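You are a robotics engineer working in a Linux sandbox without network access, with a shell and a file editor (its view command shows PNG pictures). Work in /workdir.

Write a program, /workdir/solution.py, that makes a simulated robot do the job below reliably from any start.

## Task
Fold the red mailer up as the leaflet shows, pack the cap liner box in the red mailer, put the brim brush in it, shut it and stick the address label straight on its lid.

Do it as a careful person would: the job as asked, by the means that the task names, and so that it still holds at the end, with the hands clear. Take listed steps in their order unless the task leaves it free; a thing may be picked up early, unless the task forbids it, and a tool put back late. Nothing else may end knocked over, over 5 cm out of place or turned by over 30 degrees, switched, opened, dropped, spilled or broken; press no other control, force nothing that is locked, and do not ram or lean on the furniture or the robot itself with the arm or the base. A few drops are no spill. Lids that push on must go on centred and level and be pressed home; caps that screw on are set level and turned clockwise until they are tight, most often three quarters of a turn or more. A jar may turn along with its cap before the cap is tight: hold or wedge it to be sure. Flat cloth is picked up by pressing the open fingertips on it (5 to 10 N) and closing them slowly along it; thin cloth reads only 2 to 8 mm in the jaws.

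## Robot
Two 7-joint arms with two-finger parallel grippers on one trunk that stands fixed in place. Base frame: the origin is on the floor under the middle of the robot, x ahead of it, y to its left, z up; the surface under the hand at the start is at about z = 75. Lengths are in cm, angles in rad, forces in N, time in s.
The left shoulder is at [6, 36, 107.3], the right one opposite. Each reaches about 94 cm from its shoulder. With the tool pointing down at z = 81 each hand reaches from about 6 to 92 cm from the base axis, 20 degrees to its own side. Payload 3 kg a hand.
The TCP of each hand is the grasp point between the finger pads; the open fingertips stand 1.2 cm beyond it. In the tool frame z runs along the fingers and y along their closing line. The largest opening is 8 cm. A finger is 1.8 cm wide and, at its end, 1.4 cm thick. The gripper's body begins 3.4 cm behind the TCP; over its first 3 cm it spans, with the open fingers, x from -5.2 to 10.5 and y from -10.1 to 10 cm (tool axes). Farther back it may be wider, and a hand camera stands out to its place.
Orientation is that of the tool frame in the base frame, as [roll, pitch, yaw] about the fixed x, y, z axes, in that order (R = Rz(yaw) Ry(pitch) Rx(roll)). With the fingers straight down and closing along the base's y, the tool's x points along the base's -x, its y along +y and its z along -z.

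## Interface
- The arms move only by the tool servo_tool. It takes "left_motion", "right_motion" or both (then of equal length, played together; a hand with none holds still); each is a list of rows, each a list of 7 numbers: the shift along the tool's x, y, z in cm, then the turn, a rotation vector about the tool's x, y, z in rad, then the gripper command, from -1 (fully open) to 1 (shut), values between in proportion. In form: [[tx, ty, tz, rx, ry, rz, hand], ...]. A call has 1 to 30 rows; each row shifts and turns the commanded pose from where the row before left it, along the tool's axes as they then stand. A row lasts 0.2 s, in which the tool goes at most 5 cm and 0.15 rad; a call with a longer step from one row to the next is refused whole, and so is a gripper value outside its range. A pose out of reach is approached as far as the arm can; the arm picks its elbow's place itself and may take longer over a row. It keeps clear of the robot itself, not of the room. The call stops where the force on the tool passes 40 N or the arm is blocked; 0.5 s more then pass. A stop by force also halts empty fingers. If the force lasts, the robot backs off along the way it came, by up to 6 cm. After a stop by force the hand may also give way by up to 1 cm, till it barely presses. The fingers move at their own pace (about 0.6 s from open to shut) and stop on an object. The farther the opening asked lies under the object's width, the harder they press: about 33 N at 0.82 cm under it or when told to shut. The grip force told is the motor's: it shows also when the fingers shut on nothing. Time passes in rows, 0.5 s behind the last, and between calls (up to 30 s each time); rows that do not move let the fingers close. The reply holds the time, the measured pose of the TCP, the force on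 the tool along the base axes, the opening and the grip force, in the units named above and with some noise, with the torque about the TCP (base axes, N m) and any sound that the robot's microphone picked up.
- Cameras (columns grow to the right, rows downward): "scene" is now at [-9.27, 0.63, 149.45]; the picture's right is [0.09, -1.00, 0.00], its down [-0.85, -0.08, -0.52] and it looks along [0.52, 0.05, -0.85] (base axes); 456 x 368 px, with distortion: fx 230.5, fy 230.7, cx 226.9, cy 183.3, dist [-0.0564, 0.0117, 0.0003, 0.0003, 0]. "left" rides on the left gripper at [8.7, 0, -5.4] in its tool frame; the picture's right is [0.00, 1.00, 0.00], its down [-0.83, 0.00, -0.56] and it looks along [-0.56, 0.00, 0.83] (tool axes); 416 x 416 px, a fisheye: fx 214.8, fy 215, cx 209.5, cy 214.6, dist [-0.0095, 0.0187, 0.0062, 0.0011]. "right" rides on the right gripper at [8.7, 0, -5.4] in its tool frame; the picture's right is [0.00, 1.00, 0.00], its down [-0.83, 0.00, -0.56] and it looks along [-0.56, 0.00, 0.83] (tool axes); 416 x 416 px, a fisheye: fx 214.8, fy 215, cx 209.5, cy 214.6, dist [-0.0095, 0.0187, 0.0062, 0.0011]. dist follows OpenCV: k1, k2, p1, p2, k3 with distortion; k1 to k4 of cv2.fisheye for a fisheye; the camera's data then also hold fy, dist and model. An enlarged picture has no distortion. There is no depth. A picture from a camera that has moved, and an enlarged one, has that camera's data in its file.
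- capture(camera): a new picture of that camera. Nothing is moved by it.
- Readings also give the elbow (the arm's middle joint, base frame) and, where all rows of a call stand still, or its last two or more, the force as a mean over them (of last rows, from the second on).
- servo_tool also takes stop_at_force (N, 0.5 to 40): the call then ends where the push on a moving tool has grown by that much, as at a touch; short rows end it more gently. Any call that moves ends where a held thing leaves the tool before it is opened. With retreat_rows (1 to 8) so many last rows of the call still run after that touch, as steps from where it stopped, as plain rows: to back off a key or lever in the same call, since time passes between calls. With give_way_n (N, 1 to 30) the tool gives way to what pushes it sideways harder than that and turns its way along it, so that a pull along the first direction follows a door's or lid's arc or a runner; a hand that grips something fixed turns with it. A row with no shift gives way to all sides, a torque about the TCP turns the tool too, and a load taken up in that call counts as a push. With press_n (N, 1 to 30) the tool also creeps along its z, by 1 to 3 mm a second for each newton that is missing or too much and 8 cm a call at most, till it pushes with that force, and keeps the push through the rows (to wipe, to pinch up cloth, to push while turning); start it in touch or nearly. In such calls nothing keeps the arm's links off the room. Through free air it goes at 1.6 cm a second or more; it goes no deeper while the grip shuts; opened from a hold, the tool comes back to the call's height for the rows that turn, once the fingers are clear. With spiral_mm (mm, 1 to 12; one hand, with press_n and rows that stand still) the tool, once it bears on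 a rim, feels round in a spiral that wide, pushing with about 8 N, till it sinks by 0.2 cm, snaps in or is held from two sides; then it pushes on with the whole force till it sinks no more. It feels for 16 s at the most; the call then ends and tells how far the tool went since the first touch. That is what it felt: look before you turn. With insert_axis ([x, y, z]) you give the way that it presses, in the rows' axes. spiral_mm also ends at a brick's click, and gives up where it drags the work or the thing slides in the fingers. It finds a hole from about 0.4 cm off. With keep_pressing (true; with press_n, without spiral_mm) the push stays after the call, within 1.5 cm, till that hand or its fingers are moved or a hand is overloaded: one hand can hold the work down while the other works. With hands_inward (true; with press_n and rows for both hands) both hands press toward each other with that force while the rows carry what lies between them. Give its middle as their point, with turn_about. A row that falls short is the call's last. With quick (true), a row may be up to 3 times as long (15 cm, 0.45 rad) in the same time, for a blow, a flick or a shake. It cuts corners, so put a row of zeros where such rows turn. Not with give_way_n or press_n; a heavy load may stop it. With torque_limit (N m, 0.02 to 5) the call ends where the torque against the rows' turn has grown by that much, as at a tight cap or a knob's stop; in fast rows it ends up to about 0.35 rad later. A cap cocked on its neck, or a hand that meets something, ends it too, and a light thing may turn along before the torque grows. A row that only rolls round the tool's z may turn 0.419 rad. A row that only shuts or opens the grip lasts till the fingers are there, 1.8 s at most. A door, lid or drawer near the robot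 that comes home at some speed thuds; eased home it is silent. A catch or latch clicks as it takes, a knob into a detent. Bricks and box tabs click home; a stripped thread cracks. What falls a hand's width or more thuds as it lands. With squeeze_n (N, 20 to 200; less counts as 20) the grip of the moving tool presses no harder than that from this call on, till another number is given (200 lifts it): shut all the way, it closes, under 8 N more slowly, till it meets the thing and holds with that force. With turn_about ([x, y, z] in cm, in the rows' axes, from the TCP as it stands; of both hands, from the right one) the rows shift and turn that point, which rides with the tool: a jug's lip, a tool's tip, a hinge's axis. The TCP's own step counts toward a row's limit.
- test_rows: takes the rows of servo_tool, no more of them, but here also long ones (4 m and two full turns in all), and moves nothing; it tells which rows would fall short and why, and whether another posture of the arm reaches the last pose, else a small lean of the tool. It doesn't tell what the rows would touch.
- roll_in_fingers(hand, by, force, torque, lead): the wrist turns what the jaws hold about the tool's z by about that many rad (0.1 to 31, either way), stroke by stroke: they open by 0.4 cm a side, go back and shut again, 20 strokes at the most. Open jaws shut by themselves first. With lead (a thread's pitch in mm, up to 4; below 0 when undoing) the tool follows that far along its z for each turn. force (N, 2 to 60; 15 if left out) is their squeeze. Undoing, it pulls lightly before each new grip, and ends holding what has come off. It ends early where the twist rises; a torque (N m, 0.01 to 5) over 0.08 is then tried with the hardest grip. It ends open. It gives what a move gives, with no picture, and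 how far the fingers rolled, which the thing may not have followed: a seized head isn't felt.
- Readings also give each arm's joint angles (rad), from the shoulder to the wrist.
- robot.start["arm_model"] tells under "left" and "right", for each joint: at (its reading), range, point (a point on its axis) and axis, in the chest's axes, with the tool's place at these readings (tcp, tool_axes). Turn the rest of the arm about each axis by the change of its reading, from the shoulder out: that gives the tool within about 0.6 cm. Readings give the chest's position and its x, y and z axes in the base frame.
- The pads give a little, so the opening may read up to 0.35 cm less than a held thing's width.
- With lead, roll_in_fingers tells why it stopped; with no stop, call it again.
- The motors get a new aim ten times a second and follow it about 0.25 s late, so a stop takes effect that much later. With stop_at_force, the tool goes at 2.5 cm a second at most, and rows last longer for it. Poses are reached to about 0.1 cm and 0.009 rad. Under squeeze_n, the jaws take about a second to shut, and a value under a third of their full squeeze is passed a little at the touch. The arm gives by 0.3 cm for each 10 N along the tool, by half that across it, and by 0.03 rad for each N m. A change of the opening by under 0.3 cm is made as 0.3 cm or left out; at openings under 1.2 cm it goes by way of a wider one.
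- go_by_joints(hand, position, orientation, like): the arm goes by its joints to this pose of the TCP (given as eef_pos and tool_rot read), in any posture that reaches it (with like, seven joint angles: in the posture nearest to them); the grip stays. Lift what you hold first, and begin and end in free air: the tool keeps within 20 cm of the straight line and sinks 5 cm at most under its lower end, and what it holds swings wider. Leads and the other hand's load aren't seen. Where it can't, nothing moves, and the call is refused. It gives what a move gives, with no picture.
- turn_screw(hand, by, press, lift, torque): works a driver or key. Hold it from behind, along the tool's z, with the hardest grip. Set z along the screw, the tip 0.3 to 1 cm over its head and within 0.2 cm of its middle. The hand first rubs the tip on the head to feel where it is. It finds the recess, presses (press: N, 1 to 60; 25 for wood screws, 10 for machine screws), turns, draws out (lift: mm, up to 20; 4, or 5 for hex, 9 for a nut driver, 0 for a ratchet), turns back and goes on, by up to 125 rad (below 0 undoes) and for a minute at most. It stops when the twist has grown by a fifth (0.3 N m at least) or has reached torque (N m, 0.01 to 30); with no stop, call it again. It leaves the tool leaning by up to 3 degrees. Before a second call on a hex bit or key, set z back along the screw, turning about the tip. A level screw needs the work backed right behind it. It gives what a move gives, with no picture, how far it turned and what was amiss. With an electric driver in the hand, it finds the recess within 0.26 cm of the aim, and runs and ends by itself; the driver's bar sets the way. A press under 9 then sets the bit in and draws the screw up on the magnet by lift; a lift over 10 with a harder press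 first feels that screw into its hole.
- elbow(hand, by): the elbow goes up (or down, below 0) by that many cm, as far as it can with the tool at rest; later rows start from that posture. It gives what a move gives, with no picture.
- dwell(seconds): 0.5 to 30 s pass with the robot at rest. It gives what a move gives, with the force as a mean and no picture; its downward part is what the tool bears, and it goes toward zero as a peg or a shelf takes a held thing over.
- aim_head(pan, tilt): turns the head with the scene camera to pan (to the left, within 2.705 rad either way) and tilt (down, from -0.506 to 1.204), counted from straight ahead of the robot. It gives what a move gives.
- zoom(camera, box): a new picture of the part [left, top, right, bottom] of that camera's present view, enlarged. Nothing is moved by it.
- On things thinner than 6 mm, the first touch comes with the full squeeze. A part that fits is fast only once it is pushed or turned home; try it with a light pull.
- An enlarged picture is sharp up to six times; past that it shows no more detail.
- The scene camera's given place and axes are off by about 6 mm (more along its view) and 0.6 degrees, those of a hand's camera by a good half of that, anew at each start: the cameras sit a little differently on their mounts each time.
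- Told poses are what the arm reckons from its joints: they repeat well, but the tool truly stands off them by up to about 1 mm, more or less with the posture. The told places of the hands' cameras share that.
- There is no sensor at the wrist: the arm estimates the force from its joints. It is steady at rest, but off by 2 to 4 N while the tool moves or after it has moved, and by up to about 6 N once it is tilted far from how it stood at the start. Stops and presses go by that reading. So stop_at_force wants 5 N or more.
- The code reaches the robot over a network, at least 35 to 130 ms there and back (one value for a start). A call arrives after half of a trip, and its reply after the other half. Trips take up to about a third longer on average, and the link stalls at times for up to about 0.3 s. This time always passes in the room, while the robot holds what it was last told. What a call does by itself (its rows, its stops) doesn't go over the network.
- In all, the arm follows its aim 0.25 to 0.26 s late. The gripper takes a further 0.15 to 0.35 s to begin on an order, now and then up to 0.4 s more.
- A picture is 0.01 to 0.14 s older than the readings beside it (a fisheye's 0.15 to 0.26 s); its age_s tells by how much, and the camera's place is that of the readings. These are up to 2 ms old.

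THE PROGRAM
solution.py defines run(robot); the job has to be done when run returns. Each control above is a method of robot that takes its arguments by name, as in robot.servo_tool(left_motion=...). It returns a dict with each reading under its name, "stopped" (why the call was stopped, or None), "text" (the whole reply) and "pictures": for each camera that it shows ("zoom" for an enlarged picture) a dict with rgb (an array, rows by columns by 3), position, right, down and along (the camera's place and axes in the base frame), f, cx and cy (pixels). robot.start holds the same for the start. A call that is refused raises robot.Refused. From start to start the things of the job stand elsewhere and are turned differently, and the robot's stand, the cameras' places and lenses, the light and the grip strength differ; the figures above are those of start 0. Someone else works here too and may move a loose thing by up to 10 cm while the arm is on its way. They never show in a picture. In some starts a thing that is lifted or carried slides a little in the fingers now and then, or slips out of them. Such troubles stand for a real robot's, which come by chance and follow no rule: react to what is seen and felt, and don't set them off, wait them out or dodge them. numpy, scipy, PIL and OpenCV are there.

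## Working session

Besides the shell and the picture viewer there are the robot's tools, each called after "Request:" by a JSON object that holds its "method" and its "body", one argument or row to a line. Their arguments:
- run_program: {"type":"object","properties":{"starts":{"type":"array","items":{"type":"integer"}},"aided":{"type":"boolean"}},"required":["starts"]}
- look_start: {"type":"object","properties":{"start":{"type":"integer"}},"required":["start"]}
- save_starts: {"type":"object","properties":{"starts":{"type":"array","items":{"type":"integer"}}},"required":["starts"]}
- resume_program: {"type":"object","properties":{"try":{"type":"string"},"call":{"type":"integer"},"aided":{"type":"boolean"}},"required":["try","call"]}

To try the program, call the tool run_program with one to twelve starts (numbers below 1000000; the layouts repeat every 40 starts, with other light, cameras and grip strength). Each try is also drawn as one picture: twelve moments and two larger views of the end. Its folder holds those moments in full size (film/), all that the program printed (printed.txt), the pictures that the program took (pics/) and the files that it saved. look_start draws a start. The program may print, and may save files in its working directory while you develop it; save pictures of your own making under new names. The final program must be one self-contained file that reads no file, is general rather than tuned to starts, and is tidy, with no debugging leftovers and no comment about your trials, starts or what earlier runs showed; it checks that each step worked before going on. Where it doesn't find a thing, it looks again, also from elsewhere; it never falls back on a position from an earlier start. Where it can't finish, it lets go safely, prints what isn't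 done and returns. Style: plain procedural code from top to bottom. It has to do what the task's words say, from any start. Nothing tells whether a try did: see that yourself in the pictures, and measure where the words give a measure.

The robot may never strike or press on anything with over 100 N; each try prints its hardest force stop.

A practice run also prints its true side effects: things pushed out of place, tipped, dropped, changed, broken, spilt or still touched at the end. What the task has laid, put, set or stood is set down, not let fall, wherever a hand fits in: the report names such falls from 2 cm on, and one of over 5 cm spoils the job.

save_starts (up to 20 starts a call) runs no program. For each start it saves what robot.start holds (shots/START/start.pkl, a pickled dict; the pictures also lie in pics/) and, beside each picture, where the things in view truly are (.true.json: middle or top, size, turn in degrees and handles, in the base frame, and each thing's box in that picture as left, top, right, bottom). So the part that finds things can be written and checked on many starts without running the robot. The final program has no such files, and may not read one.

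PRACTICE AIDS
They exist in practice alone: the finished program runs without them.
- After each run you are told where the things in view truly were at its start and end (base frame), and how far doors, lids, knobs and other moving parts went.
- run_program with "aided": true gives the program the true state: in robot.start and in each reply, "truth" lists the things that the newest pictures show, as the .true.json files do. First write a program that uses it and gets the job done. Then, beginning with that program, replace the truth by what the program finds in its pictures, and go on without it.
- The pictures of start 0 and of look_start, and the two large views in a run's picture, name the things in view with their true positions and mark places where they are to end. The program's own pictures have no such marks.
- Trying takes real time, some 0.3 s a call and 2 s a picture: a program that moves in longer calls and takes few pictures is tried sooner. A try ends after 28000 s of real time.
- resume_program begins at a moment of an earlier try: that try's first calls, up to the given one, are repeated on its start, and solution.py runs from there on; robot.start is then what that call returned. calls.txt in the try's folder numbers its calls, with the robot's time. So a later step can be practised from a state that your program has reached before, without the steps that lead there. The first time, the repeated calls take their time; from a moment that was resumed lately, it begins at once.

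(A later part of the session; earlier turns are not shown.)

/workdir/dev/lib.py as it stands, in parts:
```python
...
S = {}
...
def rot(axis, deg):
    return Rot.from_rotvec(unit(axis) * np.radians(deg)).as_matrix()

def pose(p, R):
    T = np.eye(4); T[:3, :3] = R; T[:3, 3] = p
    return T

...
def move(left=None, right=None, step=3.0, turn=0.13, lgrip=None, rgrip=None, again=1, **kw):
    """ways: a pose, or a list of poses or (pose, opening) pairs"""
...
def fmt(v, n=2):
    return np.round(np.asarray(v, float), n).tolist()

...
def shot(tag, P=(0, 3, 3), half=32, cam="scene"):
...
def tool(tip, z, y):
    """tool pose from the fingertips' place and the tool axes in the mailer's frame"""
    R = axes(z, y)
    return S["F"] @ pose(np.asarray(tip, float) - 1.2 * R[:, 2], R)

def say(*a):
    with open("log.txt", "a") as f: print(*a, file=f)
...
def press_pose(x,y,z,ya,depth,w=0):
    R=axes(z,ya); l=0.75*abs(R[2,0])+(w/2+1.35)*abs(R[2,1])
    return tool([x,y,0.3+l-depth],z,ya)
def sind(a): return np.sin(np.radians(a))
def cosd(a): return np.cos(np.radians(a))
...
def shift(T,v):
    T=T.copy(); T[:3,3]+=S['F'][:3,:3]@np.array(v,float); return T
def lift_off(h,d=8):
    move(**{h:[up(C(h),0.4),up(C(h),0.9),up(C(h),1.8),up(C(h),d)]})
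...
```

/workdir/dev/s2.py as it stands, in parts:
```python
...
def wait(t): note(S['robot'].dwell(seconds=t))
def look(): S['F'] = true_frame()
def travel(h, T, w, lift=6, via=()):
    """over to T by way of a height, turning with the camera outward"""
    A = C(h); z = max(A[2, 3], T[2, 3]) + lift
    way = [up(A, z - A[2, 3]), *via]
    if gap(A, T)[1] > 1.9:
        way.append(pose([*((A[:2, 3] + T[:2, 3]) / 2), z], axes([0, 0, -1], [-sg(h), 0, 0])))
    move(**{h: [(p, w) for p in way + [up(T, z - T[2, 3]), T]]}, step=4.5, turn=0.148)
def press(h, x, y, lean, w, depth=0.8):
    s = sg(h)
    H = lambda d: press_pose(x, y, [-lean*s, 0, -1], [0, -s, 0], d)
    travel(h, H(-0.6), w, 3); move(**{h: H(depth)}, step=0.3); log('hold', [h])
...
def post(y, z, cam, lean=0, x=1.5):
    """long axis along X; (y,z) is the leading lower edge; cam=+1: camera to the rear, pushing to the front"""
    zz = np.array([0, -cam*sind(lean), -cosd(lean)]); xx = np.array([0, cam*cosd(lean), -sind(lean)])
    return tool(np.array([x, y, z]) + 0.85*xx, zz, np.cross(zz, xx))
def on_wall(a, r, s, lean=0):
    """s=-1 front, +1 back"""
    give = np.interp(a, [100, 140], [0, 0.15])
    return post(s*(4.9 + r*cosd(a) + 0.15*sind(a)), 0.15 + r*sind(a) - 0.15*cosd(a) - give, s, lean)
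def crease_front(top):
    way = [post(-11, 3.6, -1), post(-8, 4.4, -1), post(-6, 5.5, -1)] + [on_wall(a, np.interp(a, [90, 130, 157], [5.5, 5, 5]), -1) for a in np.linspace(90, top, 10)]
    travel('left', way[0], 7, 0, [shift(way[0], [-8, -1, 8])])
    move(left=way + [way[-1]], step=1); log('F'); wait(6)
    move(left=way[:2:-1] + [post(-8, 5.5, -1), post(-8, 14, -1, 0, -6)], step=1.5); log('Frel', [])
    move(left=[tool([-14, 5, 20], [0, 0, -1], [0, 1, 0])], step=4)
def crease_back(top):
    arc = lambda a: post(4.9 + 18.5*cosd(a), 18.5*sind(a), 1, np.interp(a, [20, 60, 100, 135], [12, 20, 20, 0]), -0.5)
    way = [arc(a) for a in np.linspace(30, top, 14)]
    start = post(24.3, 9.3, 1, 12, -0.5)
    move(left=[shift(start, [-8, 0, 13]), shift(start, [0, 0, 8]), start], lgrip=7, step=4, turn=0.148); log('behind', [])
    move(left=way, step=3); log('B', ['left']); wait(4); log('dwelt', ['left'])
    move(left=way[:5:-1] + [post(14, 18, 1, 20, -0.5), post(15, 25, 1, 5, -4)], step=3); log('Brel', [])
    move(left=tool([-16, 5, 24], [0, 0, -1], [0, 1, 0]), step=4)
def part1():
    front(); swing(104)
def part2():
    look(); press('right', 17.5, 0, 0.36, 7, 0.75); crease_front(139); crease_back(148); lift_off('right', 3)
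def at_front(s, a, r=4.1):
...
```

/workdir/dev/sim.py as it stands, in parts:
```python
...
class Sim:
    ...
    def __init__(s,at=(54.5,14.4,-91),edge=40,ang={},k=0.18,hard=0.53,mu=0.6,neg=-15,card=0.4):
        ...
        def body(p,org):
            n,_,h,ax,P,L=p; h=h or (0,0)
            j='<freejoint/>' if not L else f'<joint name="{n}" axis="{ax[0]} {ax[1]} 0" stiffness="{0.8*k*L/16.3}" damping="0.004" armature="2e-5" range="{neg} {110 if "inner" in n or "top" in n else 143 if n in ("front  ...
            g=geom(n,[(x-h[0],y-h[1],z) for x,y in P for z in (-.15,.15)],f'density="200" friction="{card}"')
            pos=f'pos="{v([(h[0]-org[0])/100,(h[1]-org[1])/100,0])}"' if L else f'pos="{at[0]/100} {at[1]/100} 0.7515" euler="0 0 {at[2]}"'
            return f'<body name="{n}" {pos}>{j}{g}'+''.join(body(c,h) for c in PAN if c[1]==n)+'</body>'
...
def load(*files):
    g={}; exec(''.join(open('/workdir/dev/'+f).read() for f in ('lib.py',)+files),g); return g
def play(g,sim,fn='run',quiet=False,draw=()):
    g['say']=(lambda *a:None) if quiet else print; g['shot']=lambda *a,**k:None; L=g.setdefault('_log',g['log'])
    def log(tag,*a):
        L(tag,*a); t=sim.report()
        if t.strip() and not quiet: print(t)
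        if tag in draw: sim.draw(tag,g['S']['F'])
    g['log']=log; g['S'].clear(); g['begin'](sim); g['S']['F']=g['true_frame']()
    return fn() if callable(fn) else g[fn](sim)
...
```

```bash
cd /workdir/runs; for r in 042 043 044 045 046 047 048; do echo == $r; grep -h "end\[\|>>" $r*/log.txt | cut -c1-150 | sed 's/t=[0-9.]* //' | head -14; done
```

```text
== 042
[eased] o88.2 t66.5 i77.9 sum232.6 end[4.23, 1.74] tip[-7.11, -1.11, 3.15] f[1.0, -0.0, 1.0] w3.61 g0.8 F84.4 B87.2 z75.1 tl0
[w2.5] o89.6 t71.7 i88.3 sum249.6 end[5.62, 0.8] tip[-7.71, -1.16, 2.56] f[1.0, 0.0, 2.0] w2.44 g0.8 F84.3 B88.0 z75.1 tl0
[w1.7] o89.1 t71.7 i98.2 sum259.0 end[6.63, 0.54] tip[-7.71, -1.18, 2.55] f[1.0, -1.0, -0.0] w1.68 g0.8 F84.2 B88.8 z75.1 tl0
[w1.35] o89.5 t71.4 i102.9 sum263.8 end[7.09, 0.46] tip[-7.72, -1.18, 2.54] f[1.0, -1.0, -0.0] w1.36 g1.3 F84.2 B89.0 z75.1 tl0
[w1.35 z2.5] o89.5 t71.4 i102.9 sum263.8 end[7.09, 0.46] tip[-7.71, -1.18, 2.55] f[1.0, -1.0, -0.0] w1.36 g1.9 F84.2 B89.0 z75.1 tl0
[w1.35 z2.1] o89.5 t71.2 i103.6 sum264.3 end[7.14, 0.46] tip[-7.73, -1.14, 2.15] f[0.0, 0.0, 2.0] w1.33 g1.2 F84.2 B89.0 z75.1 tl0
[w1.35 z1.9] o89.5 t71.2 i103.8 sum264.5 end[7.16, 0.46] tip[-7.73, -1.17, 1.96] f[-1.0, -0.0, 3.0] w1.36 g1.7 F84.2 B89.0 z75.1 tl0
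[w1.35 z1.7] o89.6 t71.2 i103.8 sum264.6 end[7.16, 0.46] tip[-7.73, -1.14, 1.96] f[-2.0, -2.0, 9.0] w1.36 g1.7 F84.2 B89.0 z75.1 tl0
[w1.35 z1.4] o89.6 t71.3 i103.8 sum264.7 end[7.17, 0.45] tip[-7.73, -1.13, 1.95] f[-3.0, -5.0, 18.0] w1.36 g1.3 F84.2 B89.1 z75.1 tl0
[wait] o89.6 t71.3 i103.8 sum264.7 end[7.17, 0.45] tip[-7.73, -1.13, 1.95] f[-3.0, -5.0, 18.0] w1.36 g2.0 F84.2 B89.1 z75.1 tl0
[eased] o89.5 t71.1 i103.8 sum264.4 end[7.15, 0.46] tip[-7.7, -1.17, 2.53] f[1.0, 0.0, -1.0] w1.33 g1.3 F84.2 B89.0 z75.5 tl1
[w0.9 z2.5] o90.0 t69.1 i111.0 sum270.1 end[7.7, 0.45] tip[-7.75, -1.16, 2.48] f[1.0, 0.0, -1.0] w0.92 g24.5 F84.1 B89.0 z75.5 tl1
[w0.9 z2.1] o90.0 t69.3 i110.8 sum270.1 end[7.7, 0.45] tip[-7.75, -1.18, 2.09] f[1.0, 0.0, -0.0] w0.92 g23.9 F84.1 B89.0 z75.2 tl0
[w0.9 z1.9] o90.0 t69.5 i110.6 sum270.1 end[7.7, 0.44] tip[-7.73, -1.16, 2.02] f[-1.0, 0.0, 2.0] w0.92 g24.0 F84.1 B89.0 z75.2 tl0
== 043
[w1.2] o89.9 t70.1 i106.4 sum266.4 end[7.32, 0.45] tip[-7.74, -1.15, 2.22] f[-1.0, 1.0, 2.0] w1.22 g2.6 F84.2 B88.5 z75.1 tl0
[  press] o89.7 t70.5 i106.4 sum266.6 end[7.36, 0.45] tip[-7.67, -1.08, 1.99] f[-3.0, -4.0, 21.0] w1.22 g2.0 F84.2 B88.8 z75.1 tl0
[  up] o89.7 t70.5 i106.4 sum266.6 end[7.36, 0.45] tip[-7.77, -1.18, 2.17] f[1.0, 1.0, -1.0] w1.2 g1.0 F84.2 B88.6 z75.2 tl1
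[w1.12] o89.9 t69.0 i109.2 sum268.1 end[7.5, 0.45] tip[-7.76, -1.18, 2.17] f[1.0, 1.0, -0.0] w1.08 g1.2 F84.1 B88.8 z75.2 tl0
[  press] o89.8 t70.3 i107.9 sum268.0 end[7.5, 0.44] tip[-7.73, -1.03, 1.98] f[-0.0, 0.0, 1.0] w1.08 g0.8 F84.1 B89.1 z75.1 tl0
[  up] o89.8 t70.1 i108.0 sum267.9 end[7.49, 0.44] tip[-7.75, -1.25, 2.21] f[1.0, 1.0, -0.0] w1.08 g0.8 F84.1 B89.1 z75.3 tl1
[w1.06] o90.0 t67.9 i111.2 sum269.1 end[7.6, 0.46] tip[-7.76, -1.25, 2.2] f[1.0, 1.0, 0.0] w0.99 g0.9 F84.0 B88.8 z75.1 tl0
  >> heard: click
[  press] o89.5 t86.8 i92.5 sum268.8 end[7.58, 0.25] tip[-7.73, -1.15, 1.8] f[-1.0, -2.0, 15.0] w1.08 g3.4 F88.1 B88.9 z75.2 tl0
[  up] o89.6 t86.8 i92.8 sum269.2 end[7.61, 0.25] tip[-7.72, -1.25, 2.16] f[2.0, 1.0, -1.0] w0.99 g1.4 F88.3 B88.9 z75.3 tl1
[w1.01] o89.6 t86.3 i93.1 sum269.0 end[7.59, 0.26] tip[-7.71, -1.25, 2.16] f[2.0, 1.0, -1.0] w1.03 g0.7 F88.3 B88.9 z75.1 tl0
[  press] o89.9 t90.1 i89.2 sum269.2 end[7.58, 0.21] tip[-7.68, -1.17, 1.78] f[-1.0, -4.0, 15.0] w1.08 g2.6 F88.4 B88.9 z75.1 tl0
[  up] o89.5 t90.0 i89.3 sum268.8 end[7.58, 0.22] tip[-7.73, -1.26, 2.15] f[2.0, 0.0, -0.0] w1.01 g1.3 F88.4 B88.9 z75.3 tl1
[w0.97] o89.6 t88.6 i91.8 sum270.0 end[7.69, 0.23] tip[-7.73, -1.25, 2.15] f[2.0, 0.0, 0.0] w0.97 g1.7 F88.4 B88.9 z75.2 tl0
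== 044
[w1.02] o89.9 t68.9 i108.7 sum267.5 end[7.44, 0.46] tip[-7.77, -1.17, 2.12] f[-2.0, 1.0, 1.0] w1.1 g2.2 F90.0 B70.0 z75.2 tl0
[  press] o89.8 t70.4 i107.3 sum267.5 end[7.45, 0.44] tip[-7.76, -1.14, 1.99] f[-2.0, -2.0, 16.0] w1.13 g2.8 F90.0 B69.9 z75.1 tl0
[w0.97] o90.3 t65.7 i112.8 sum268.8 end[7.55, 0.48] tip[-7.79, -1.2, 2.15] f[-2.0, 0.0, 1.0] w1.01 g1.9 F90.1 B69.8 z75.2 tl0
[  press] o90.3 t69.1 i109.1 sum268.5 end[7.5, 0.45] tip[-7.76, -1.14, 1.99] f[-2.0, -4.0, 15.0] w1.08 g3.1 F89.9 B69.7 z75.1 tl0
[w1.06] o90.2 t63.4 i113.3 sum266.9 end[7.37, 0.52] tip[-7.71, -1.18, 2.17] f[-2.0, 0.0, 0.0] w1.15 g2.5 F90.0 B69.6 z75.2 tl0
[  press] o90.0 t69.9 i107.0 sum266.9 end[7.36, 0.45] tip[-7.69, -1.13, 2.01] f[-4.0, -3.0, 19.0] w1.2 g3.0 F89.9 B69.6 z75.2 tl0
[w1.0] o90.2 t64.0 i113.9 sum268.1 end[7.49, 0.5] tip[-7.75, -1.18, 2.16] f[-2.0, 2.0, 0.0] w1.06 g2.1 F90.0 B69.5 z75.2 tl0
[  press] o90.1 t68.5 i110.2 sum268.8 end[7.56, 0.46] tip[-7.78, -1.09, 2.02] f[0.0, 0.0, 1.0] w1.03 g2.1 F90.1 B69.5 z75.2 tl0
[open] o88.4 t59.1 i99.3 sum246.8 end[5.54, 1.06] tip[-7.7, -1.18, 2.13] f[1.0, 0.0, 0.0] w4.05 g0.3 F89.9 B69.4 z75.2 tl0
== 045
[near] o89.6 t69.4 i105.1 sum264.1 end[7.12, 0.48] tip[-7.75, -1.16, 2.32] f[1.0, 0.0, 1.0] w1.33 g1.1 F89.9 B70.0 z75.1 tl0
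[palm] o89.5 t71.3 i103.7 sum264.5 end[7.16, 0.46] tip[-7.68, -1.14, 1.97] f[-0.0, -1.0, 13.0] w1.36 g1.3 F89.9 B70.0 z75.1 tl0
[w0.6] o89.8 t70.2 i107.4 sum267.4 end[7.44, 0.45] tip[-7.81, -1.14, 1.95] f[-2.0, -1.0, 12.0] w1.1 g19.0 F89.9 B69.9 z75.1 tl0
[w1.3] o89.7 t68.2 i107.4 sum265.3 end[7.24, 0.48] tip[-7.85, -1.16, 1.98] f[2.0, 0.0, 1.0] w1.36 g0.8 F90.0 B69.8 z75.1 tl0
[w0.6] o90.1 t68.1 i111.8 sum270.0 end[7.69, 0.46] tip[-7.88, -1.14, 2.02] f[-0.0, 2.0, 0.0] w0.92 g10.5 F90.0 B69.7 z75.2 tl0
[w1.3] o89.8 t66.9 i109.1 sum265.8 end[7.28, 0.49] tip[-7.84, -1.16, 2.04] f[2.0, -0.0, 0.0] w1.36 g0.5 F90.0 B69.7 z75.1 tl0
[w0.6] o90.1 t67.2 i112.7 sum270.0 end[7.69, 0.47] tip[-7.88, -1.15, 2.04] f[-1.0, 1.0, 1.0] w0.92 g10.1 F90.0 B69.7 z75.2 tl0
[w1.3] o90.0 t67.1 i109.6 sum266.7 end[7.35, 0.48] tip[-7.84, -1.14, 2.03] f[0.0, -0.0, 3.0] w1.33 g0.8 F90.0 B69.7 z75.1 tl0
[eased] o90.0 t67.2 i109.5 sum266.7 end[7.35, 0.48] tip[-7.84, -1.14, 2.03] f[0.0, -0.0, 4.0] w1.33 g0.3 F89.9 B69.7 z75.1 tl0
[open] o88.4 t59.5 i97.8 sum245.7 end[5.43, 1.1] tip[-7.73, -1.18, 2.33] f[2.0, -1.0, 2.0] w3.98 g0.1 F89.9 B69.7 z75.2 tl0
== 046
[near] o89.7 t70.5 i105.2 sum265.4 end[7.24, 0.46] tip[-7.75, -1.15, 2.44] f[1.0, -0.0, 0.0] w1.24 g1.8 F84.2 B88.9 z75.1 tl0
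[palm] o89.7 t70.4 i105.9 sum266.0 end[7.3, 0.45] tip[-7.73, -1.14, 1.95] f[-1.0, -3.0, 12.0] w1.22 g2.2 F84.2 B89.0 z75.1 tl0
[w0.6] o89.9 t72.2 i107.9 sum270.0 end[7.69, 0.42] tip[-7.82, -1.15, 1.98] f[-1.0, -3.0, 13.0] w0.92 g11.4 F84.2 B89.0 z75.1 tl0
[w1.3] o89.8 t72.5 i106.5 sum268.8 end[7.58, 0.41] tip[-7.8, -1.17, 1.98] f[1.0, -1.0, 1.0] w1.33 g0.0 F84.2 B89.0 z75.1 tl0
[w0.6] o89.9 t72.9 i107.2 sum270.0 end[7.69, 0.41] tip[-7.8, -1.17, 1.98] f[1.0, -1.0, 0.0] w0.92 g15.5 F84.2 B89.0 z75.2 tl0
[w1.3] o89.8 t72.4 i106.6 sum268.8 end[7.58, 0.42] tip[-7.8, -1.17, 1.98] f[1.0, -1.0, 0.0] w1.33 g0.1 F84.2 B88.9 z75.1 tl0
[w0.6] o89.9 t73.1 i107.1 sum270.1 end[7.7, 0.41] tip[-7.8, -1.17, 1.98] f[1.0, -1.0, 0.0] w0.94 g9.2 F84.2 B88.9 z75.2 tl0
[w1.3] o89.8 t72.6 i106.5 sum268.9 end[7.59, 0.41] tip[-7.8, -1.17, 1.98] f[2.0, -1.0, 1.0] w1.33 g0.1 F84.1 B88.9 z75.1 tl0
[eased] o89.8 t72.6 i106.5 sum268.9 end[7.59, 0.41] tip[-7.8, -1.17, 1.98] f[2.0, -0.0, 1.0] w1.33 g0.0 F84.1 B88.9 z75.1 tl0
[open] o89.8 t72.6 i106.5 sum268.9 end[7.59, 0.41] tip[-7.72, -1.15, 2.33] f[1.0, 0.0, -1.0] w4.05 g0.0 F84.1 B88.9 z75.1 tl0
== 047
[palm] [89.6, 60.5, 110.7] end[6.81, 0.62] tip[-7.73, -1.33, 2.13] f[-1.0, -3.0, 11.0] w1.56 F75.3 B73.2
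[shut] [90.3, 56.8, 121.3] end[7.56, 0.58] tip[-7.78, -1.36, 2.11] f[-1.0, -1.0, 10.0] w0.99 F75.5 B72.8
[press] [90.1, 54.7, 117.5] end[6.95, 0.65] tip[-7.65, -1.27, 2.13] f[1.0, -4.0, 31.0] w1.47 F75.7 B72.7
[palm] [90.0, 55.5, 116.8] end[6.96, 0.64] tip[-7.66, -1.39, 2.14] f[1.0, -4.0, 21.0] w1.47 F75.9 B72.7
[shut] [90.4, 57.9, 121.6] end[7.7, 0.56] tip[-7.81, -1.37, 2.11] f[-3.0, -5.0, 24.0] w0.9 F76.0 B72.6
== 048
[palm] [7.5, 23.4, -1.0] end[20.2, 4.31] tip[7.8, -1.5, 1.68] f[2.0, -0.0, -1.0] w1.31 F88.4 B88.7
[shut] [7.5, 23.4, -1.0] end[20.2, 4.31] tip[7.81, -1.5, 1.67] f[2.0, 1.0, -1.0] w0.3 F88.4 B88.8
[press] [7.5, 23.4, -1.0] end[20.2, 4.31] tip[7.81, -1.42, 1.41] f[2.0, 2.0, -2.0] w1.29 F88.5 B88.8
[palm] [7.5, 23.4, -1.0] end[20.2, 4.31] tip[7.85, -1.44, 1.8] f[2.0, 2.0, -0.0] w1.29 F88.5 B88.8
[shut] [7.5, 23.4, -1.0] end[20.2, 4.31] tip[7.85, -1.44, 1.8] f[2.0, 2.0, -0.0] w0.3 F88.5 B88.9
[press] [7.5, 23.4, -1.0] end[20.2, 4.31] tip[7.8, -1.45, 1.33] f[2.0, -0.0, -1.0] w1.29 F88.5 B88.9
[palm] [7.5, 23.4, -1.0] end[20.2, 4.31] tip[7.8, -1.44, 1.48] f[3.0, 0.0, -2.0] w1.29 F88.5 B88.9
[shut] [7.5, 23.4, -1.0] end[20.2, 4.31] tip[7.81, -1.43, 1.49] f[3.0, 0.0, -2.0] w0.3 F88.6 B88.9
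[press] [7.5, 23.4, -1.0] end[20.2, 4.31] tip[7.78, -1.42, 1.14] f[3.0, 0.0, -2.0] w1.29 F88.6 B88.9
[palm] [7.5, 23.4, -1.0] end[20.2, 4.31] tip[7.79, -1.47, 1.66] f[2.0, 0.0, -1.0] w1.29 F88.6 B89.0
[shut] [7.5, 23.4, -1.0] end[20.2, 4.31] tip[7.81, -1.47, 1.66] f[3.0, 0.0, -0.0] w0.3 F88.6 B89.0
[press] [7.5, 23.4, -1.0] end[20.2, 4.31] tip[7.82, -1.47, 1.2] f[1.0, -1.0, -1.0] w1.29 F88.7 B89.0
[open] [7.5, 23.4, -1.0] end[20.2, 4.31] tip[7.79, -1.49, 7.97] f[1.0, -0.0, -3.0] w3.5 F88.7 B89.0
```

```bash
cd /workdir/runs; grep -h -E "(F|B)=1(3[4-9]|[4-9][0-9])" */log.txt | grep -v shot | cut -c1-200 | sed 's/t=[0-9.]* //; s/ [LR][FB]e=[-0-9]*//g' | head -24; grep -l -E "(F|B)=1(4[0-9])" */log.txt
```

```text
[to130] R tip[4.53, -2.13, 3.26] f[3.2, 3.5, 14.9] w0.3 @[47.3, 13.9, 75.1] -90.0 t0 F=134
[dw] R tip[4.52, -2.14, 3.22] f[1.1, 5.8, 14.9] w0.3 @[47.3, 13.9, 75.1] -90.0 t0 F=134
[F10] L tip[1.53, -2.39, 3.6] f[-0.1, -3.8, 4.5] w6.99 @[53.0, 13.9, 75.2] -91.0 t0 F=136 B=23 Ri=0
[STOP] L tip[1.65, -1.21, 3.06] f[0.1, -2.1, 7.7] w6.97 R tip[14.53, 0.6, 0.61] f[2.0, 0.9, 0.4] w6.97 @[53.9, 13.8, 75.1] -92.0 t0 F=144 B=23
[F] L tip[1.46, -2.18, 3.57] f[-0.1, -3.8, 5.2] w7.02 R tip[14.49, 0.03, 0.59] f[1.8, -2.9, 15.8] w6.97 @[47.9, 13.6, 75.1] -90.0 t0 F=138 B=40
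[B] L tip[-0.27, -5.27, 7.45] f[2.3, 6.5, 3.1] w7.04 @[47.4, 13.7, 75.2] -89.0 t0 F=71 B=139 lid=13 tuck=-66 Rw=-7
[dwelt] L tip[-0.29, -5.41, 7.39] f[3.0, 3.0, 2.3] w7.04 @[47.4, 13.7, 75.2] -89.0 t0 F=71 B=141 lid=10 tuck=-65 Rw=-7
[F] L tip[1.45, -2.17, 3.49] f[-0.0, -5.1, 6.5] w7.02 R tip[17.46, 0.03, 0.57] f[4.9, -3.2, 19.0] w6.99 @[47.9, 13.6, 75.1] -90.0 t0 F=138 B=40
029_start12/log.txt
033_start12/log.txt
```

```bash
cd /workdir/dev; python3 - <<'EOF'
s=open('s2.py').read()
i=s.index("def crease_back(top):"); j=s.index("def part1()")
s=s[:i]+'''def crease_back(top):
    arc = lambda a, r=18.5: post(4.9 + r*cosd(a), r*sind(a), 1, np.interp(a, [20, 60, 100, 135], [12, 20, 20, 0]), -0.5)
    way = [arc(a) for a in np.linspace(30, 118, 10)]
    start = post(24.3, 9.3, 1, 12, -0.5)
    move(left=[shift(start, [-8, 0, 13]), shift(start, [0, 0, 8]), start], lgrip=7, step=4, turn=0.148)
    move(left=way, step=3); log('B', ['left'])
    low = [on_wall(a, 5.2, 1, np.interp(a, [110, 135], [10, 0])) for a in np.linspace(112, top, 7)]
    move(left=[arc(116, 12), low[0]], step=2); log('slid', ['left'])
    move(left=low, step=1); log('Btop'); wait(4)
    move(left=low[::-1] + [arc(108, 12), arc(100), arc(85), post(14, 18, 1, 20, -0.5), post(15, 25, 1, 5, -4)], step=2); log('Brel', [])
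    move(left=tool([-16, 5, 24], [0, 0, -1], [0, 1, 0]), step=4)
'''+s[j:]
s=s.replace("crease_front(139); crease_back(148)","crease_front(158); crease_back(160)")
open('s2.py','w').write(s)
EOF
sed -i 's/ else 143 if n in ("front wall","back wall") else 178/ else 178/; s/{110 if "inner" in n or "top" in n/{130 if "inner" in n or "top" in n/' sim.py
cat > t1.py <<'EOF'
from sim import *
g=load('s2.py'); globals().update(g)
A={'front wall':54,'back wall':40}
def go():
    move(left=tool([-16, 5, 24], [0, 0, -1], [0, 1, 0]),right=tool([20,-2,25],[0,0,-1],[0,-1,0])); part2()
sim=Sim(at=(47.9,13.6,-90),hard=0.57,ang=A,neg=-90)
try: play(g,sim,go,draw=('F','B','slid','Btop'))
except Halt: pass
EOF
./ts
cat > e11.py <<'EOF'
def main():
    part2(); shot('creased')
EOF
./mk s2.py e11.py
```

```text
[hold] R tip[17.53, -0.0, 0.58] f[-2.8, 0.0, 27.2] @[47.9, 13.6, 75.2] -90 t0 F=54 B=37 lid=-1
      R+:Ri=15 R-:Ri=14
  stopped: force 14.9
  stopped: force 20.4
[STOP] L tip[1.52, -1.9, 2.89] f[-0.1, -26.8, 38.6] w6.99 R tip[17.6, 0.09, 0.58] f[0.4, 4.3, 26.7] @[48.8, 13.6, 75.2] -92 t0 F=140 B=37 lid=-1 LFe=-6 RFe=-6 Rt=-1
      L+:F=23 L-:F=45 R+:Ri=49 R-:Ri=44 near-0.2(1, 5)
```

```bash
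cd /workdir/dev; cat > e11.py <<'EOF'
def main():
    look(); press('right', 17.5, 0, 0.36, 7, 0.7)
    way = [post(-11, 3.6, -1), post(-8, 4.4, -1), post(-6, 5.5, -1)] + [on_wall(a, np.interp(a, [90, 130, 157], [5.5, 5.2, 5.2]), -1) for a in np.linspace(90, 135, 8)]
    travel('left', way[0], 7, 0, [shift(way[0], [-8, -1, 8])])
    move(left=way, step=1); log('F135', ['left']); S['goon']=1
    for a in (140,145,150,155,160,165):
        r=move(left=[on_wall(a,5.2,-1)]*3, step=0.3); log(f'F{a}', ['left'])
        if r['stopped'] or r['left_wrist_force'][2]>25: break
    wait(3); move(left=way[:2:-1] + [post(-8, 5.5, -1), post(-8, 14, -1, 0, -6)], step=1.5); log('Frel', []); wait(5); log('later',[])
EOF
./mk s2.py e11.py
```

```text
(no output)
```

Request:
{"method": "resume_program", "body": {
  "try": "032_start12",
  "call": 33,
  "aided": true
}}

```text
start 12: the program ran to its end; ended at 100 s after 13 calls; force stops 0; side effects: parcel right inner is still touched; picture: runs/054_start12/film.png
truly, at the start (base frame, cm): red mailer middle [54.5, 14.4, 75.1], turned -91.0 degrees; cap liner box middle [55.7, -20.3, 76.6], turned -74.0 degrees; red mailer inside top [54.9, 14.4, 75.3], turned -91.0 degrees; brim brush middle [48.5, -22.3, 76.7], turned -74.0 degrees; address label middle [66.3, -17.4, 83.3], turned -74.0 degrees; label feeder middle [70.2, -16.3, 79.5], turned -74.0 degrees; parcel board middle [61.0, -18.8, 75.4], turned -74.0 degrees; red mailer left front ear middle [46.9, 24.7, 75.1], turned to -0.0 degrees (shut 90.0, open 0.0); red mailer front wall middle [46.6, 14.6, 75.1], turned to 0.0 degrees (shut 90.0, open 0.0); cap brush middle [70.9, -42.8, 76.6], turned -62.0 degrees; red mailer left outer wall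 middle [54.8, 25.8, 75.1], turned to -0.0 degrees (shut 90.0, open 0.0); red mailer left wall top middle [54.8, 29.2, 75.1], turned to -0.0 degrees (shut 90.0, open 0.0); red mailer left inner wall middle [54.9, 32.5, 75.1], turned to -0.0 degrees (shut 90.0, open 0.0); red mailer left back ear middle [62.5, 24.4, 75.1], turned to 0.0 degrees (shut 90.0, open 0.0); red mailer right front ear middle [46.5, 4.4, 75.1], turned to -0.0 degrees (shut 90.0, open 0.0); red mailer back wall middle [62.5, 14.2, 75.1], turned to -0.0 degrees (shut 90.0, open 0.0)
truly, at the end (base frame, cm): red mailer middle [48.0, 13.6, 75.2], turned -91.0 degrees; cap liner box middle [55.7, -20.3, 76.6], turned -74.0 degrees; red mailer inside top [48.4, 13.6, 75.3], turned -91.0 degrees; brim brush middle [48.5, -22.3, 76.7], turned -74.0 degrees; address label middle [66.3, -17.4, 83.3], turned -74.0 degrees; red mailer right inner wall middle [47.8, -4.5, 75.1], turned to 0.2 degrees (shut 90.0, open 0.0); red mailer right wall top middle [47.8, -1.2, 75.1], turned to -0.2 degrees (shut 90.0, open 0.0); red mailer right outer wall middle [47.9, 2.2, 75.2], turned to -0.0 degrees (shut 90.0, open 0.0); red mailer right front ear middle [41.9, 4.0, 78.1], turned to -37.1 degrees (shut 90.0, open 0.0); red mailer right back ear middle [55.0, 3.4, 77.0], turned to 0.1 degrees (shut 90.0, open 0.0); red mailer left front ear middle [42.1, 23.4, 78.1], turned to -37.1 degrees (shut 90.0, open 0.0); red mailer front wall middle [43.3, 13.7, 78.2], turned to 94.2 degrees (shut 90.0, open 0.0); red mailer right lid wing middle [61.1, 4.0, 82.1], turned to 0.1 degrees (shut 90.0, open 0.0); red mailer left outer wall middle [48.1, 25.0, 75.2], turned to 0.0 degrees (shut 90.0, open 0.0); red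 mailer left wall top middle [48.2, 28.4, 75.2], turned to 0.0 degrees (shut 90.0, open 0.0); red mailer back wall middle [55.3, 13.5, 77.1], turned to 39.5 degrees (shut 90.0, open 0.0)
truly, parts that move: red mailer left front ear turns from 90 (shut) to 0 (open) degrees: -0 at the start, -72.1 to 1.4 on the way, -37.1 at the end; red mailer front wall turns from 90 (shut) to 0 (open) degrees: 0 at the start, 0 to 160.9 on the way, 94.2 at the end; red mailer left outer wall turns from 90 (shut) to 0 (open) degrees: -0 at the start, -3.1 to 0.8 on the way, 0 at the end; red mailer left wall top turns from 90 (shut) to 0 (open) degrees: -0 at the start, -0 to -0 on the way, 0 at the end; red mailer left inner wall turns from 90 (shut) to 0 (open) degrees: -0 at the start, -0 to -0 on the way, -0 at the end; red mailer left back ear turns from 90 (shut) to 0 (open) degrees: 0 at the start, 0 to 1.4 on the way, 1.4 at the end; red mailer right front ear turns from 90 (shut) to 0 (open) degrees: -0 at the start, -72.1 to -0 on the way, -37.1 at the end; red mailer back wall turns from 90 (shut) to 0 (open) degrees: -0 at the start, -0 to 94.7 on the way, 39.5 at the end
```

```bash
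/workdir/last
```

```text
/workdir/runs/054_start12
  drift right [-0.01, 0.03, -0.53] 0.002 f6 t=67.5
[hold] t=68.7 R tip[17.47, -0.02, 0.58] f[5.0, -3.9, 21.5] w6.99 @[47.8, 13.6, 75.2] -90.0 t0 F=54 B=40
[F135] t=78.3 L tip[1.52, -2.25, 3.92] f[0.5, -2.4, 3.6] w7.02 @[47.9, 13.6, 75.1] -90.0 t0 F=134 B=40 LFe=-1 LBe=1
[F140] t=79.6 L tip[1.52, -2.07, 3.68] f[1.4, -2.4, 5.6] w7.02 @[47.9, 13.6, 75.1] -90.0 t0 F=138 B=40 LFe=-4 RFe=-3 LBe=1
[F145] t=81.0 L tip[1.53, -1.81, 3.46] f[1.3, -4.8, 8.0] w6.99 @[47.9, 13.6, 75.1] -90.0 t0 F=142 B=40 LFe=-9 RFe=-9 LBe=1
[F150] t=82.4 L tip[1.55, -1.53, 3.19] f[-1.1, -6.6, 12.5] w7.06 @[48.0, 13.6, 75.1] -91.0 t0 F=145 B=40 LFe=-17 RFe=-17 LBe=1
[F155] t=83.8 L tip[1.56, -1.34, 2.93] f[-0.7, -9.2, 17.0] w7.04 @[48.0, 13.6, 75.1] -91.0 t0 F=148 B=40 LFe=-26 RFe=-26 LBe=1
[F160] t=85.2 L tip[1.55, -1.18, 2.69] f[-2.2, -10.9, 22.2] w7.06 @[48.0, 13.6, 75.1] -91.0 t0 F=152 B=40 LFe=-36 RFe=-36 LBe=1
  drift left [-0.22, -0.08, 0.81] 0.003 f21 t=86.5
[F165] t=86.5 L tip[1.58, -0.99, 2.3] f[-1.6, -7.8, 19.1] w7.06 @[48.0, 13.6, 75.1] -91.0 t0 F=157 B=40 LFe=-54 RFe=-54 LBe=1
  drift left [0.19, 0.04, -0.7] 0.003 f1 t=94.5
[Frel] t=94.5 @[48.0, 13.6, 75.2] -91.0 t0 F=94 B=40 LFe=-37 RFe=-37
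[later] t=100.1 @[48.0, 13.6, 75.2] -91.0 t0 F=94 B=40 LFe=-37 RFe=-37
46 100.1 s dwell
07:21:02
```

```bash
cd /workdir/runs; for d in $(grep -l "drag" */log.txt); do echo == $d; grep -h "drag" $d | cut -c1-140 | sed 's/t=[0-9.]* //' | head -6; done; cd ../dev; python3 survey.py | cut -c1-150
```

```text
== 020_start12/log.txt
[drag0] L tip[0.03, 3.07, 0.32] f[-2.1, -2.5, 11.7] w7.98 q[0.3, 0.6, 0.1, 2.1, -0.2, 0.4, 0.5] @[54.6, 14.4, 75.1] -91.0 t0 
[drag1] L tip[0.05, 3.17, 0.32] f[0.7, 1.2, 4.7] w8.0 q[0.3, 0.5, 0.1, 2.4, -0.2, 0.3, 0.6] @[48.5, 14.0, 75.1] -90.0 t0 
   shot dragged: @[48.4, 14.0, 75.2] -90.0 t0 
== 021_start12/log.txt
[drag0] L tip[0.01, 3.06, 0.31] f[-2.5, -2.8, 14.1] w7.98 q[0.3, 0.6, 0.1, 2.1, -0.2, 0.4, 0.5] @[54.5, 14.4, 75.1] -91.0 t0 
[drag1] L tip[0.09, 3.22, 0.32] f[0.9, 5.1, 9.5] w8.0 q[0.3, 0.5, 0.1, 2.4, -0.2, 0.3, 0.6] @[48.3, 14.0, 75.1] -90.0 t0 
== 022_start12/log.txt
[drag0] L tip[0.05, 3.06, 0.31] f[-2.2, -2.3, 14.4] w8.0 q[0.3, 0.6, 0.1, 2.1, -0.2, 0.4, 0.5] @[54.6, 14.4, 75.1] -91.0 t0 
[drag1] L tip[0.06, 3.37, 0.32] f[0.3, 6.3, 12.5] w8.0 q[0.4, 0.4, 0.1, 2.4, -0.2, 0.2, 0.6] @[46.5, 14.1, 75.2] -91.0 t0 
== 023_start12/log.txt
[drag0] L tip[0.01, 3.06, 0.31] f[-2.5, -2.8, 14.1] w7.98 @[54.5, 14.4, 75.1] -91.0 t0 
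[drag1] L tip[0.12, 3.38, 0.32] f[1.0, 1.9, 2.0] w8.0 @[47.6, 14.1, 75.1] -90.0 t0 
== 026_start12/log.txt
[drag0] L tip[-0.01, 3.07, 0.31] f[-2.7, -3.9, 16.0] w7.98 @[54.5, 14.4, 75.1] -91.0 t0 
== 027_start12/log.txt
[drag0] L tip[-0.01, 3.07, 0.31] f[-2.9, -4.5, 16.2] w7.98 @[54.6, 14.4, 75.1] -91.0 t0 
== 028_start12/log.txt
[drag0] L tip[0.01, -0.01, 0.31] f[-3.5, -6.1, 18.0] w7.98 @[54.5, 14.4, 75.1] -91.0 t0 
[drag0] L tip[-0.03, -0.03, 0.3] f[-1.8, -3.8, 11.7] w8.0 @[53.0, 14.3, 75.1] -90.0 t0 
[drag0] L tip[-0.0, 0.07, 0.3] f[-3.2, -5.3, 18.3] w8.0 @[52.6, 14.3, 75.1] -90.0 t0 
== 029_start12/log.txt
[drag] L tip[0.06, 2.36, 0.31] f[-0.1, 4.8, 14.7] w7.89 @[49.8, 13.9, 75.1] -90.0 t0 
[drag] L tip[0.11, 2.39, 0.31] f[0.3, 6.3, 15.3] w7.94 @[48.3, 13.9, 75.1] -90.0 t0 
[drag] L tip[0.08, 2.39, 0.32] f[-0.9, 6.2, 14.3] w7.96 @[47.7, 13.9, 75.1] -90.0 t0 
== 030_start12/log.txt
[drag] L tip[0.03, 2.35, 0.31] f[-1.0, 5.3, 14.4] w7.89 @[50.0, 14.0, 75.1] -91.0 t0 
[drag] L tip[0.08, 2.37, 0.32] f[-1.2, 3.9, 15.5] w7.91 @[48.3, 13.9, 75.1] -90.0 t0 
[drag] L tip[0.13, 2.42, 0.31] f[0.6, 6.0, 13.6] w7.96 @[47.7, 13.9, 75.1] -90.0 t0 
0 edge 41.2 m [61.0, 16.4] -125.0 board left [[44.0, -9.0], [77.0, -6.0]] feed x>64 y<-8Traceback (most recent call last):
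  File "/workdir/dev/survey.py", line 18, in <module>
    l=d['cap liner box']; a=np.radians(l['yaw']); d['parcel board']=dict(centre=[l['centre'][0]-5.5*np.sin(a),l['centre'][1]+5.5*np.cos(a)],size=[15,33],yaw=l['yaw']); b=corners(d['parcel board']); m=d['red mailer']; f=corners(d['label feeder'])
                                                                                                                                                                                                                                   ~^^^^^^^^^^^^^^^^
KeyError: 'label feeder'
```

```bash
cd /workdir/dev; cat > e11.py <<'EOF'
def trial(name, z, ya, d, w, step, dx, dy=0, da=0, **kw):
    h='left'; look(); F0=S['F'].copy(); P=lambda d: press_pose(0,5,z,ya,d,w)
    move(left=[(P(-3),w),(P(-0.7),w)],turn=0.148); move(left=[P(d)],step=0.3); f0=S['last']['left_wrist_force']
    S['F']=pose(F0[:3,3]+[dx,dy,0], rot([0,0,1],da)@F0[:3,:3]); F1=S['F'].copy(); S['goon']=1
    r=move(left=P(d),step=step,turn=0.05,**kw); S['goon']=0; f1=r['left_wrist_force']
    lift_off(h,3); look(); G=S['F']
    say(name, 'asked',dx,dy,da,'got',fmt((G[:3,3]-F0[:3,3])[:2],1), round(np.degrees(Rot.from_matrix(G[:3,:3]@F0[:3,:3].T).as_rotvec()[2])), fmt(f0,0), fmt(f1,0))
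def main():
    D=[0,0,-1]; X=[-1,0,0]; Y=[0,1,0]
    trial('X .7',D,X,.7,8,.8,-6); trial('X .7',D,X,.7,8,.8,6); trial('X .35',D,X,.35,8,.8,-6); trial('X .35 fast',D,X,.35,8,2.5,6)
    trial('X .35 slow',D,X,.35,8,.25,-6); trial('X .5 side',D,X,.5,8,.8,0,5); trial('X .5 rot',D,X,.5,8,.8,0,0,20)
    trial('X lean',[0,0.3,-1],X,.5,8,.8,6); trial('X lean',[0,0.3,-1],X,.5,8,.8,-6);trial('X lean rot',[0,0.3,-1],X,.5,8,.8,0,0,-20)
    trial('shut',D,X,.5,0,.8,6); trial('X pressn',D,X,.4,8,.8,-6,press_n=14); trial('Y .5',D,Y,.5,8,.8,6)
EOF
./mk s2.py e11.py
```

```text
(no output)
```

Request:
{"method": "run_program", "body": {
  "starts": [12],
  "aided": true
}}

```text
start 12: the program ran to its end; ended at 83 s after 53 calls; force stops 5, the hardest at 40 N; side effects: none; picture: runs/055_start12/film.png
truly, at the start (base frame, cm): red mailer middle [54.5, 14.4, 75.1], turned -91.0 degrees; cap liner box middle [55.7, -20.3, 76.6], turned -74.0 degrees; red mailer inside top [54.9, 14.4, 75.3], turned -91.0 degrees; brim brush middle [48.5, -22.3, 76.7], turned -74.0 degrees; address label middle [66.3, -17.4, 83.3], turned -74.0 degrees; label feeder middle [70.2, -16.3, 79.5], turned -74.0 degrees; parcel board middle [61.0, -18.8, 75.4], turned -74.0 degrees; red mailer left front ear middle [46.9, 24.7, 75.1], turned to -0.0 degrees (shut 90.0, open 0.0); red mailer front wall middle [46.6, 14.6, 75.1], turned to 0.0 degrees (shut 90.0, open 0.0); cap brush middle [70.9, -42.8, 76.6], turned -62.0 degrees; red mailer left outer wall middle [54.8, 25.8, 75.1], turned to -0.0 degrees (shut 90.0, open 0.0); red mailer left wall top middle [54.8, 29.2, 75.1], turned to -0.0 degrees (shut 90.0, open 0.0); red mailer left inner wall middle [54.9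, 32.5, 75.1], turned to -0.0 degrees (shut 90.0, open 0.0); red mailer left back ear middle [62.5, 24.4, 75.1], turned to 0.0 degrees (shut 90.0, open 0.0); red mailer right front ear middle [46.5, 4.4, 75.1], turned to -0.0 degrees (shut 90.0, open 0.0); red mailer back wall middle [62.5, 14.2, 75.1], turned to -0.0 degrees (shut 90.0, open 0.0)
truly, at the end (base frame, cm): red mailer middle [58.1, 16.2, 75.2], turned -91.0 degrees; cap liner box middle [55.7, -20.3, 76.6], turned -74.0 degrees; red mailer inside top [58.5, 16.2, 75.3], turned -91.0 degrees; brim brush middle [48.5, -22.3, 76.7], turned -74.0 degrees; address label middle [66.3, -17.4, 83.3], turned -74.0 degrees; red mailer back wall middle [66.1, 16.0, 75.1], turned to 0.0 degrees (shut 90.0, open 0.0); red mailer lid middle [73.9, 15.8, 75.2], turned to 0.0 degrees (shut 90.0, open 0.0); red mailer left back ear middle [66.2, 26.2, 75.2], turned to 0.1 degrees (shut 90.0, open 0.0); red mailer right back ear middle [65.7, 5.9, 75.2], turned to 0.1 degrees (shut 90.0, open 0.0); red mailer left lid wing middle [74.1, 25.2, 75.2], turned to 0.0 degrees (shut 90.0, open 0.0); red mailer right lid wing middle [73.6, 6.4, 75.2], turned to 0.0 degrees (shut 90.0, open 0.0); red mailer left outer wall middle [58.4, 27.6, 75.2], turned to 0.0 degrees (shut 90.0, open 0.0); red mailer right outer wall middle [57.9, 4.8, 75.2], turned to 0.0 degrees (shut 90.0, open 0.0); red mailer front wall middle [50.2, 16.4, 75.2], turned to 0.0 degrees (shut 90.0, open 0.0); red mailer tuck flap middle [81.3, 15.6, 75.2], turned to 0.0 degrees (shut 90.0, open 0.0); red mailer left wall top middle [58.5, 31.0, 75.2], turned to -0.0 degrees (shut 90.0, open 0.0)
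truly, parts that move: red mailer left front ear turns from 90 (shut) to 0 (open) degrees: -0 at the start, -0 to -0 on the way, 0 at the end; red mailer front wall turns from 90 (shut) to 0 (open) degrees: 0 at the start, 0 to 0 on the way, 0 at the end; red mailer left outer wall turns from 90 (shut) to 0 (open) degrees: -0 at the start, -0 to 0.1 on the way, 0 at the end; red mailer left wall top turns from 90 (shut) to 0 (open) degrees: -0 at the start, -0 to -0 on the way, -0 at the end; red mailer left inner wall turns from 90 (shut) to 0 (open) degrees: -0 at the start, -0 to -0 on the way, -0 at the end; red mailer left back ear turns from 90 (shut) to 0 (open) degrees: 0 at the start, 0 to 0.1 on the way, 0.1 at the end; red mailer right front ear turns from 90 (shut) to 0 (open) degrees: -0 at the start, -0 to -0 on the way, 0 at the end; red mailer back wall turns from 90 (shut) to 0 (open) degrees: -0 at the start, -0 to -0 on the way, 0 at the end
```

```bash
/workdir/last
```

```text
/workdir/runs/055_start12
  drift left [0.05, -0.01, 0.72] 0.004 f16 t=4.5
  stopped: stopped in row 2 (left hand): the force on the tool passed its limit at 40  5.5
X .7 asked -6 0 0 got [0.0, 0.0] 0 [-3.0, 2.0, 16.0] [1.0, -1.0, 2.0]
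  drift left [-0.02, -0.11, 0.71] 0.005 f17 t=11.6
  drift left [-0.07, 0.07, -0.76] 0.002 f1 t=12.9
X .7 asked 6 0 0 got [5.1, -0.1] 0 [-3.0, 1.0, 18.0] [-6.0, -1.0, 16.0]
  drift left [0.1, 0.02, 0.36] 0.002 f6 t=15.4
  drift left [-0.04, -0.03, -0.24] 0.002 f1 t=19.0
X .35 asked -6 0 0 got [-4.4, -0.1] 0 [0.0, 0.0, 6.0] [3.0, 0.0, 11.0]
  stopped: stopped in row 2 (left hand): the force on the tool passed its limit at 40  22.3
X .35 fast asked 6 0 0 got [0.8, 0.0] -1 [-2.0, 2.0, 11.0] [-1.0, -1.0, 1.0]
X .35 slow asked -6 0 0 got [-5.1, 0.0] 0 [-2.0, 0.0, 9.0] [0.0, -2.0, 9.0]
  drift left [0.1, -0.38, 0.53] 0.003 f12 t=37.2
  drift left [-0.08, 0.27, -0.56] 0.005 f1 t=38.5
X .5 side asked 0 5 0 got [0.2, 2.8] 0 [-4.0, 2.0, 12.0] [0.0, -4.0, 11.0]
  drift left [0.19, -0.17, 0.52] 0.012 f11 t=42.9
  drift left [-0.16, 0.17, -0.49] 0.008 f0 t=44.2
X .5 rot asked 0 0 20 got [-0.3, 0.3] 5 [-4.0, 1.0, 12.0] [1.0, -2.0, 11.0]
X lean asked 6 0 0 got [5.3, -0.2] 2 [-3.0, 3.0, 14.0] [-4.0, 0.0, 12.0]
  drift left [0.29, -0.04, 0.55] 0.008 f14 t=55.1
  stopped: stopped in row 2 (left hand): the force on the tool passed its limit at 40  55.9
X lean asked -6 0 0 got [-5.0, -0.2] 1 [-4.0, 2.0, 14.0] [6.0, -0.0, 12.0]
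X lean rot asked 0 0 -20 got [0.0, -0.4] -8 [-3.0, 3.0, 15.0] [-0.0, 4.0, 13.0]
  stopped: stopped in row 6 (left hand): the force on the tool passed its limit at 40  68.1
shut asked 6 0 0 got [3.0, -0.2] 0 [-3.0, 1.0, 12.0] [0.0, -2.0, -1.0]
  stopped: stopped in row 2 (left hand): the force on the tool passed its limit at 40  73.2
X pressn asked -6 0 0 got [0.1, 0.0] 0 [-3.0, 1.0, 10.0] [-0.0, -0.0, 0.0]
Y .5 asked 6 0 0 got [3.9, -0.1] 1 [-4.0, 2.0, 12.0] [-4.0, -1.0, 12.0]
53 82.5 s servo_tool
07:24:29
```

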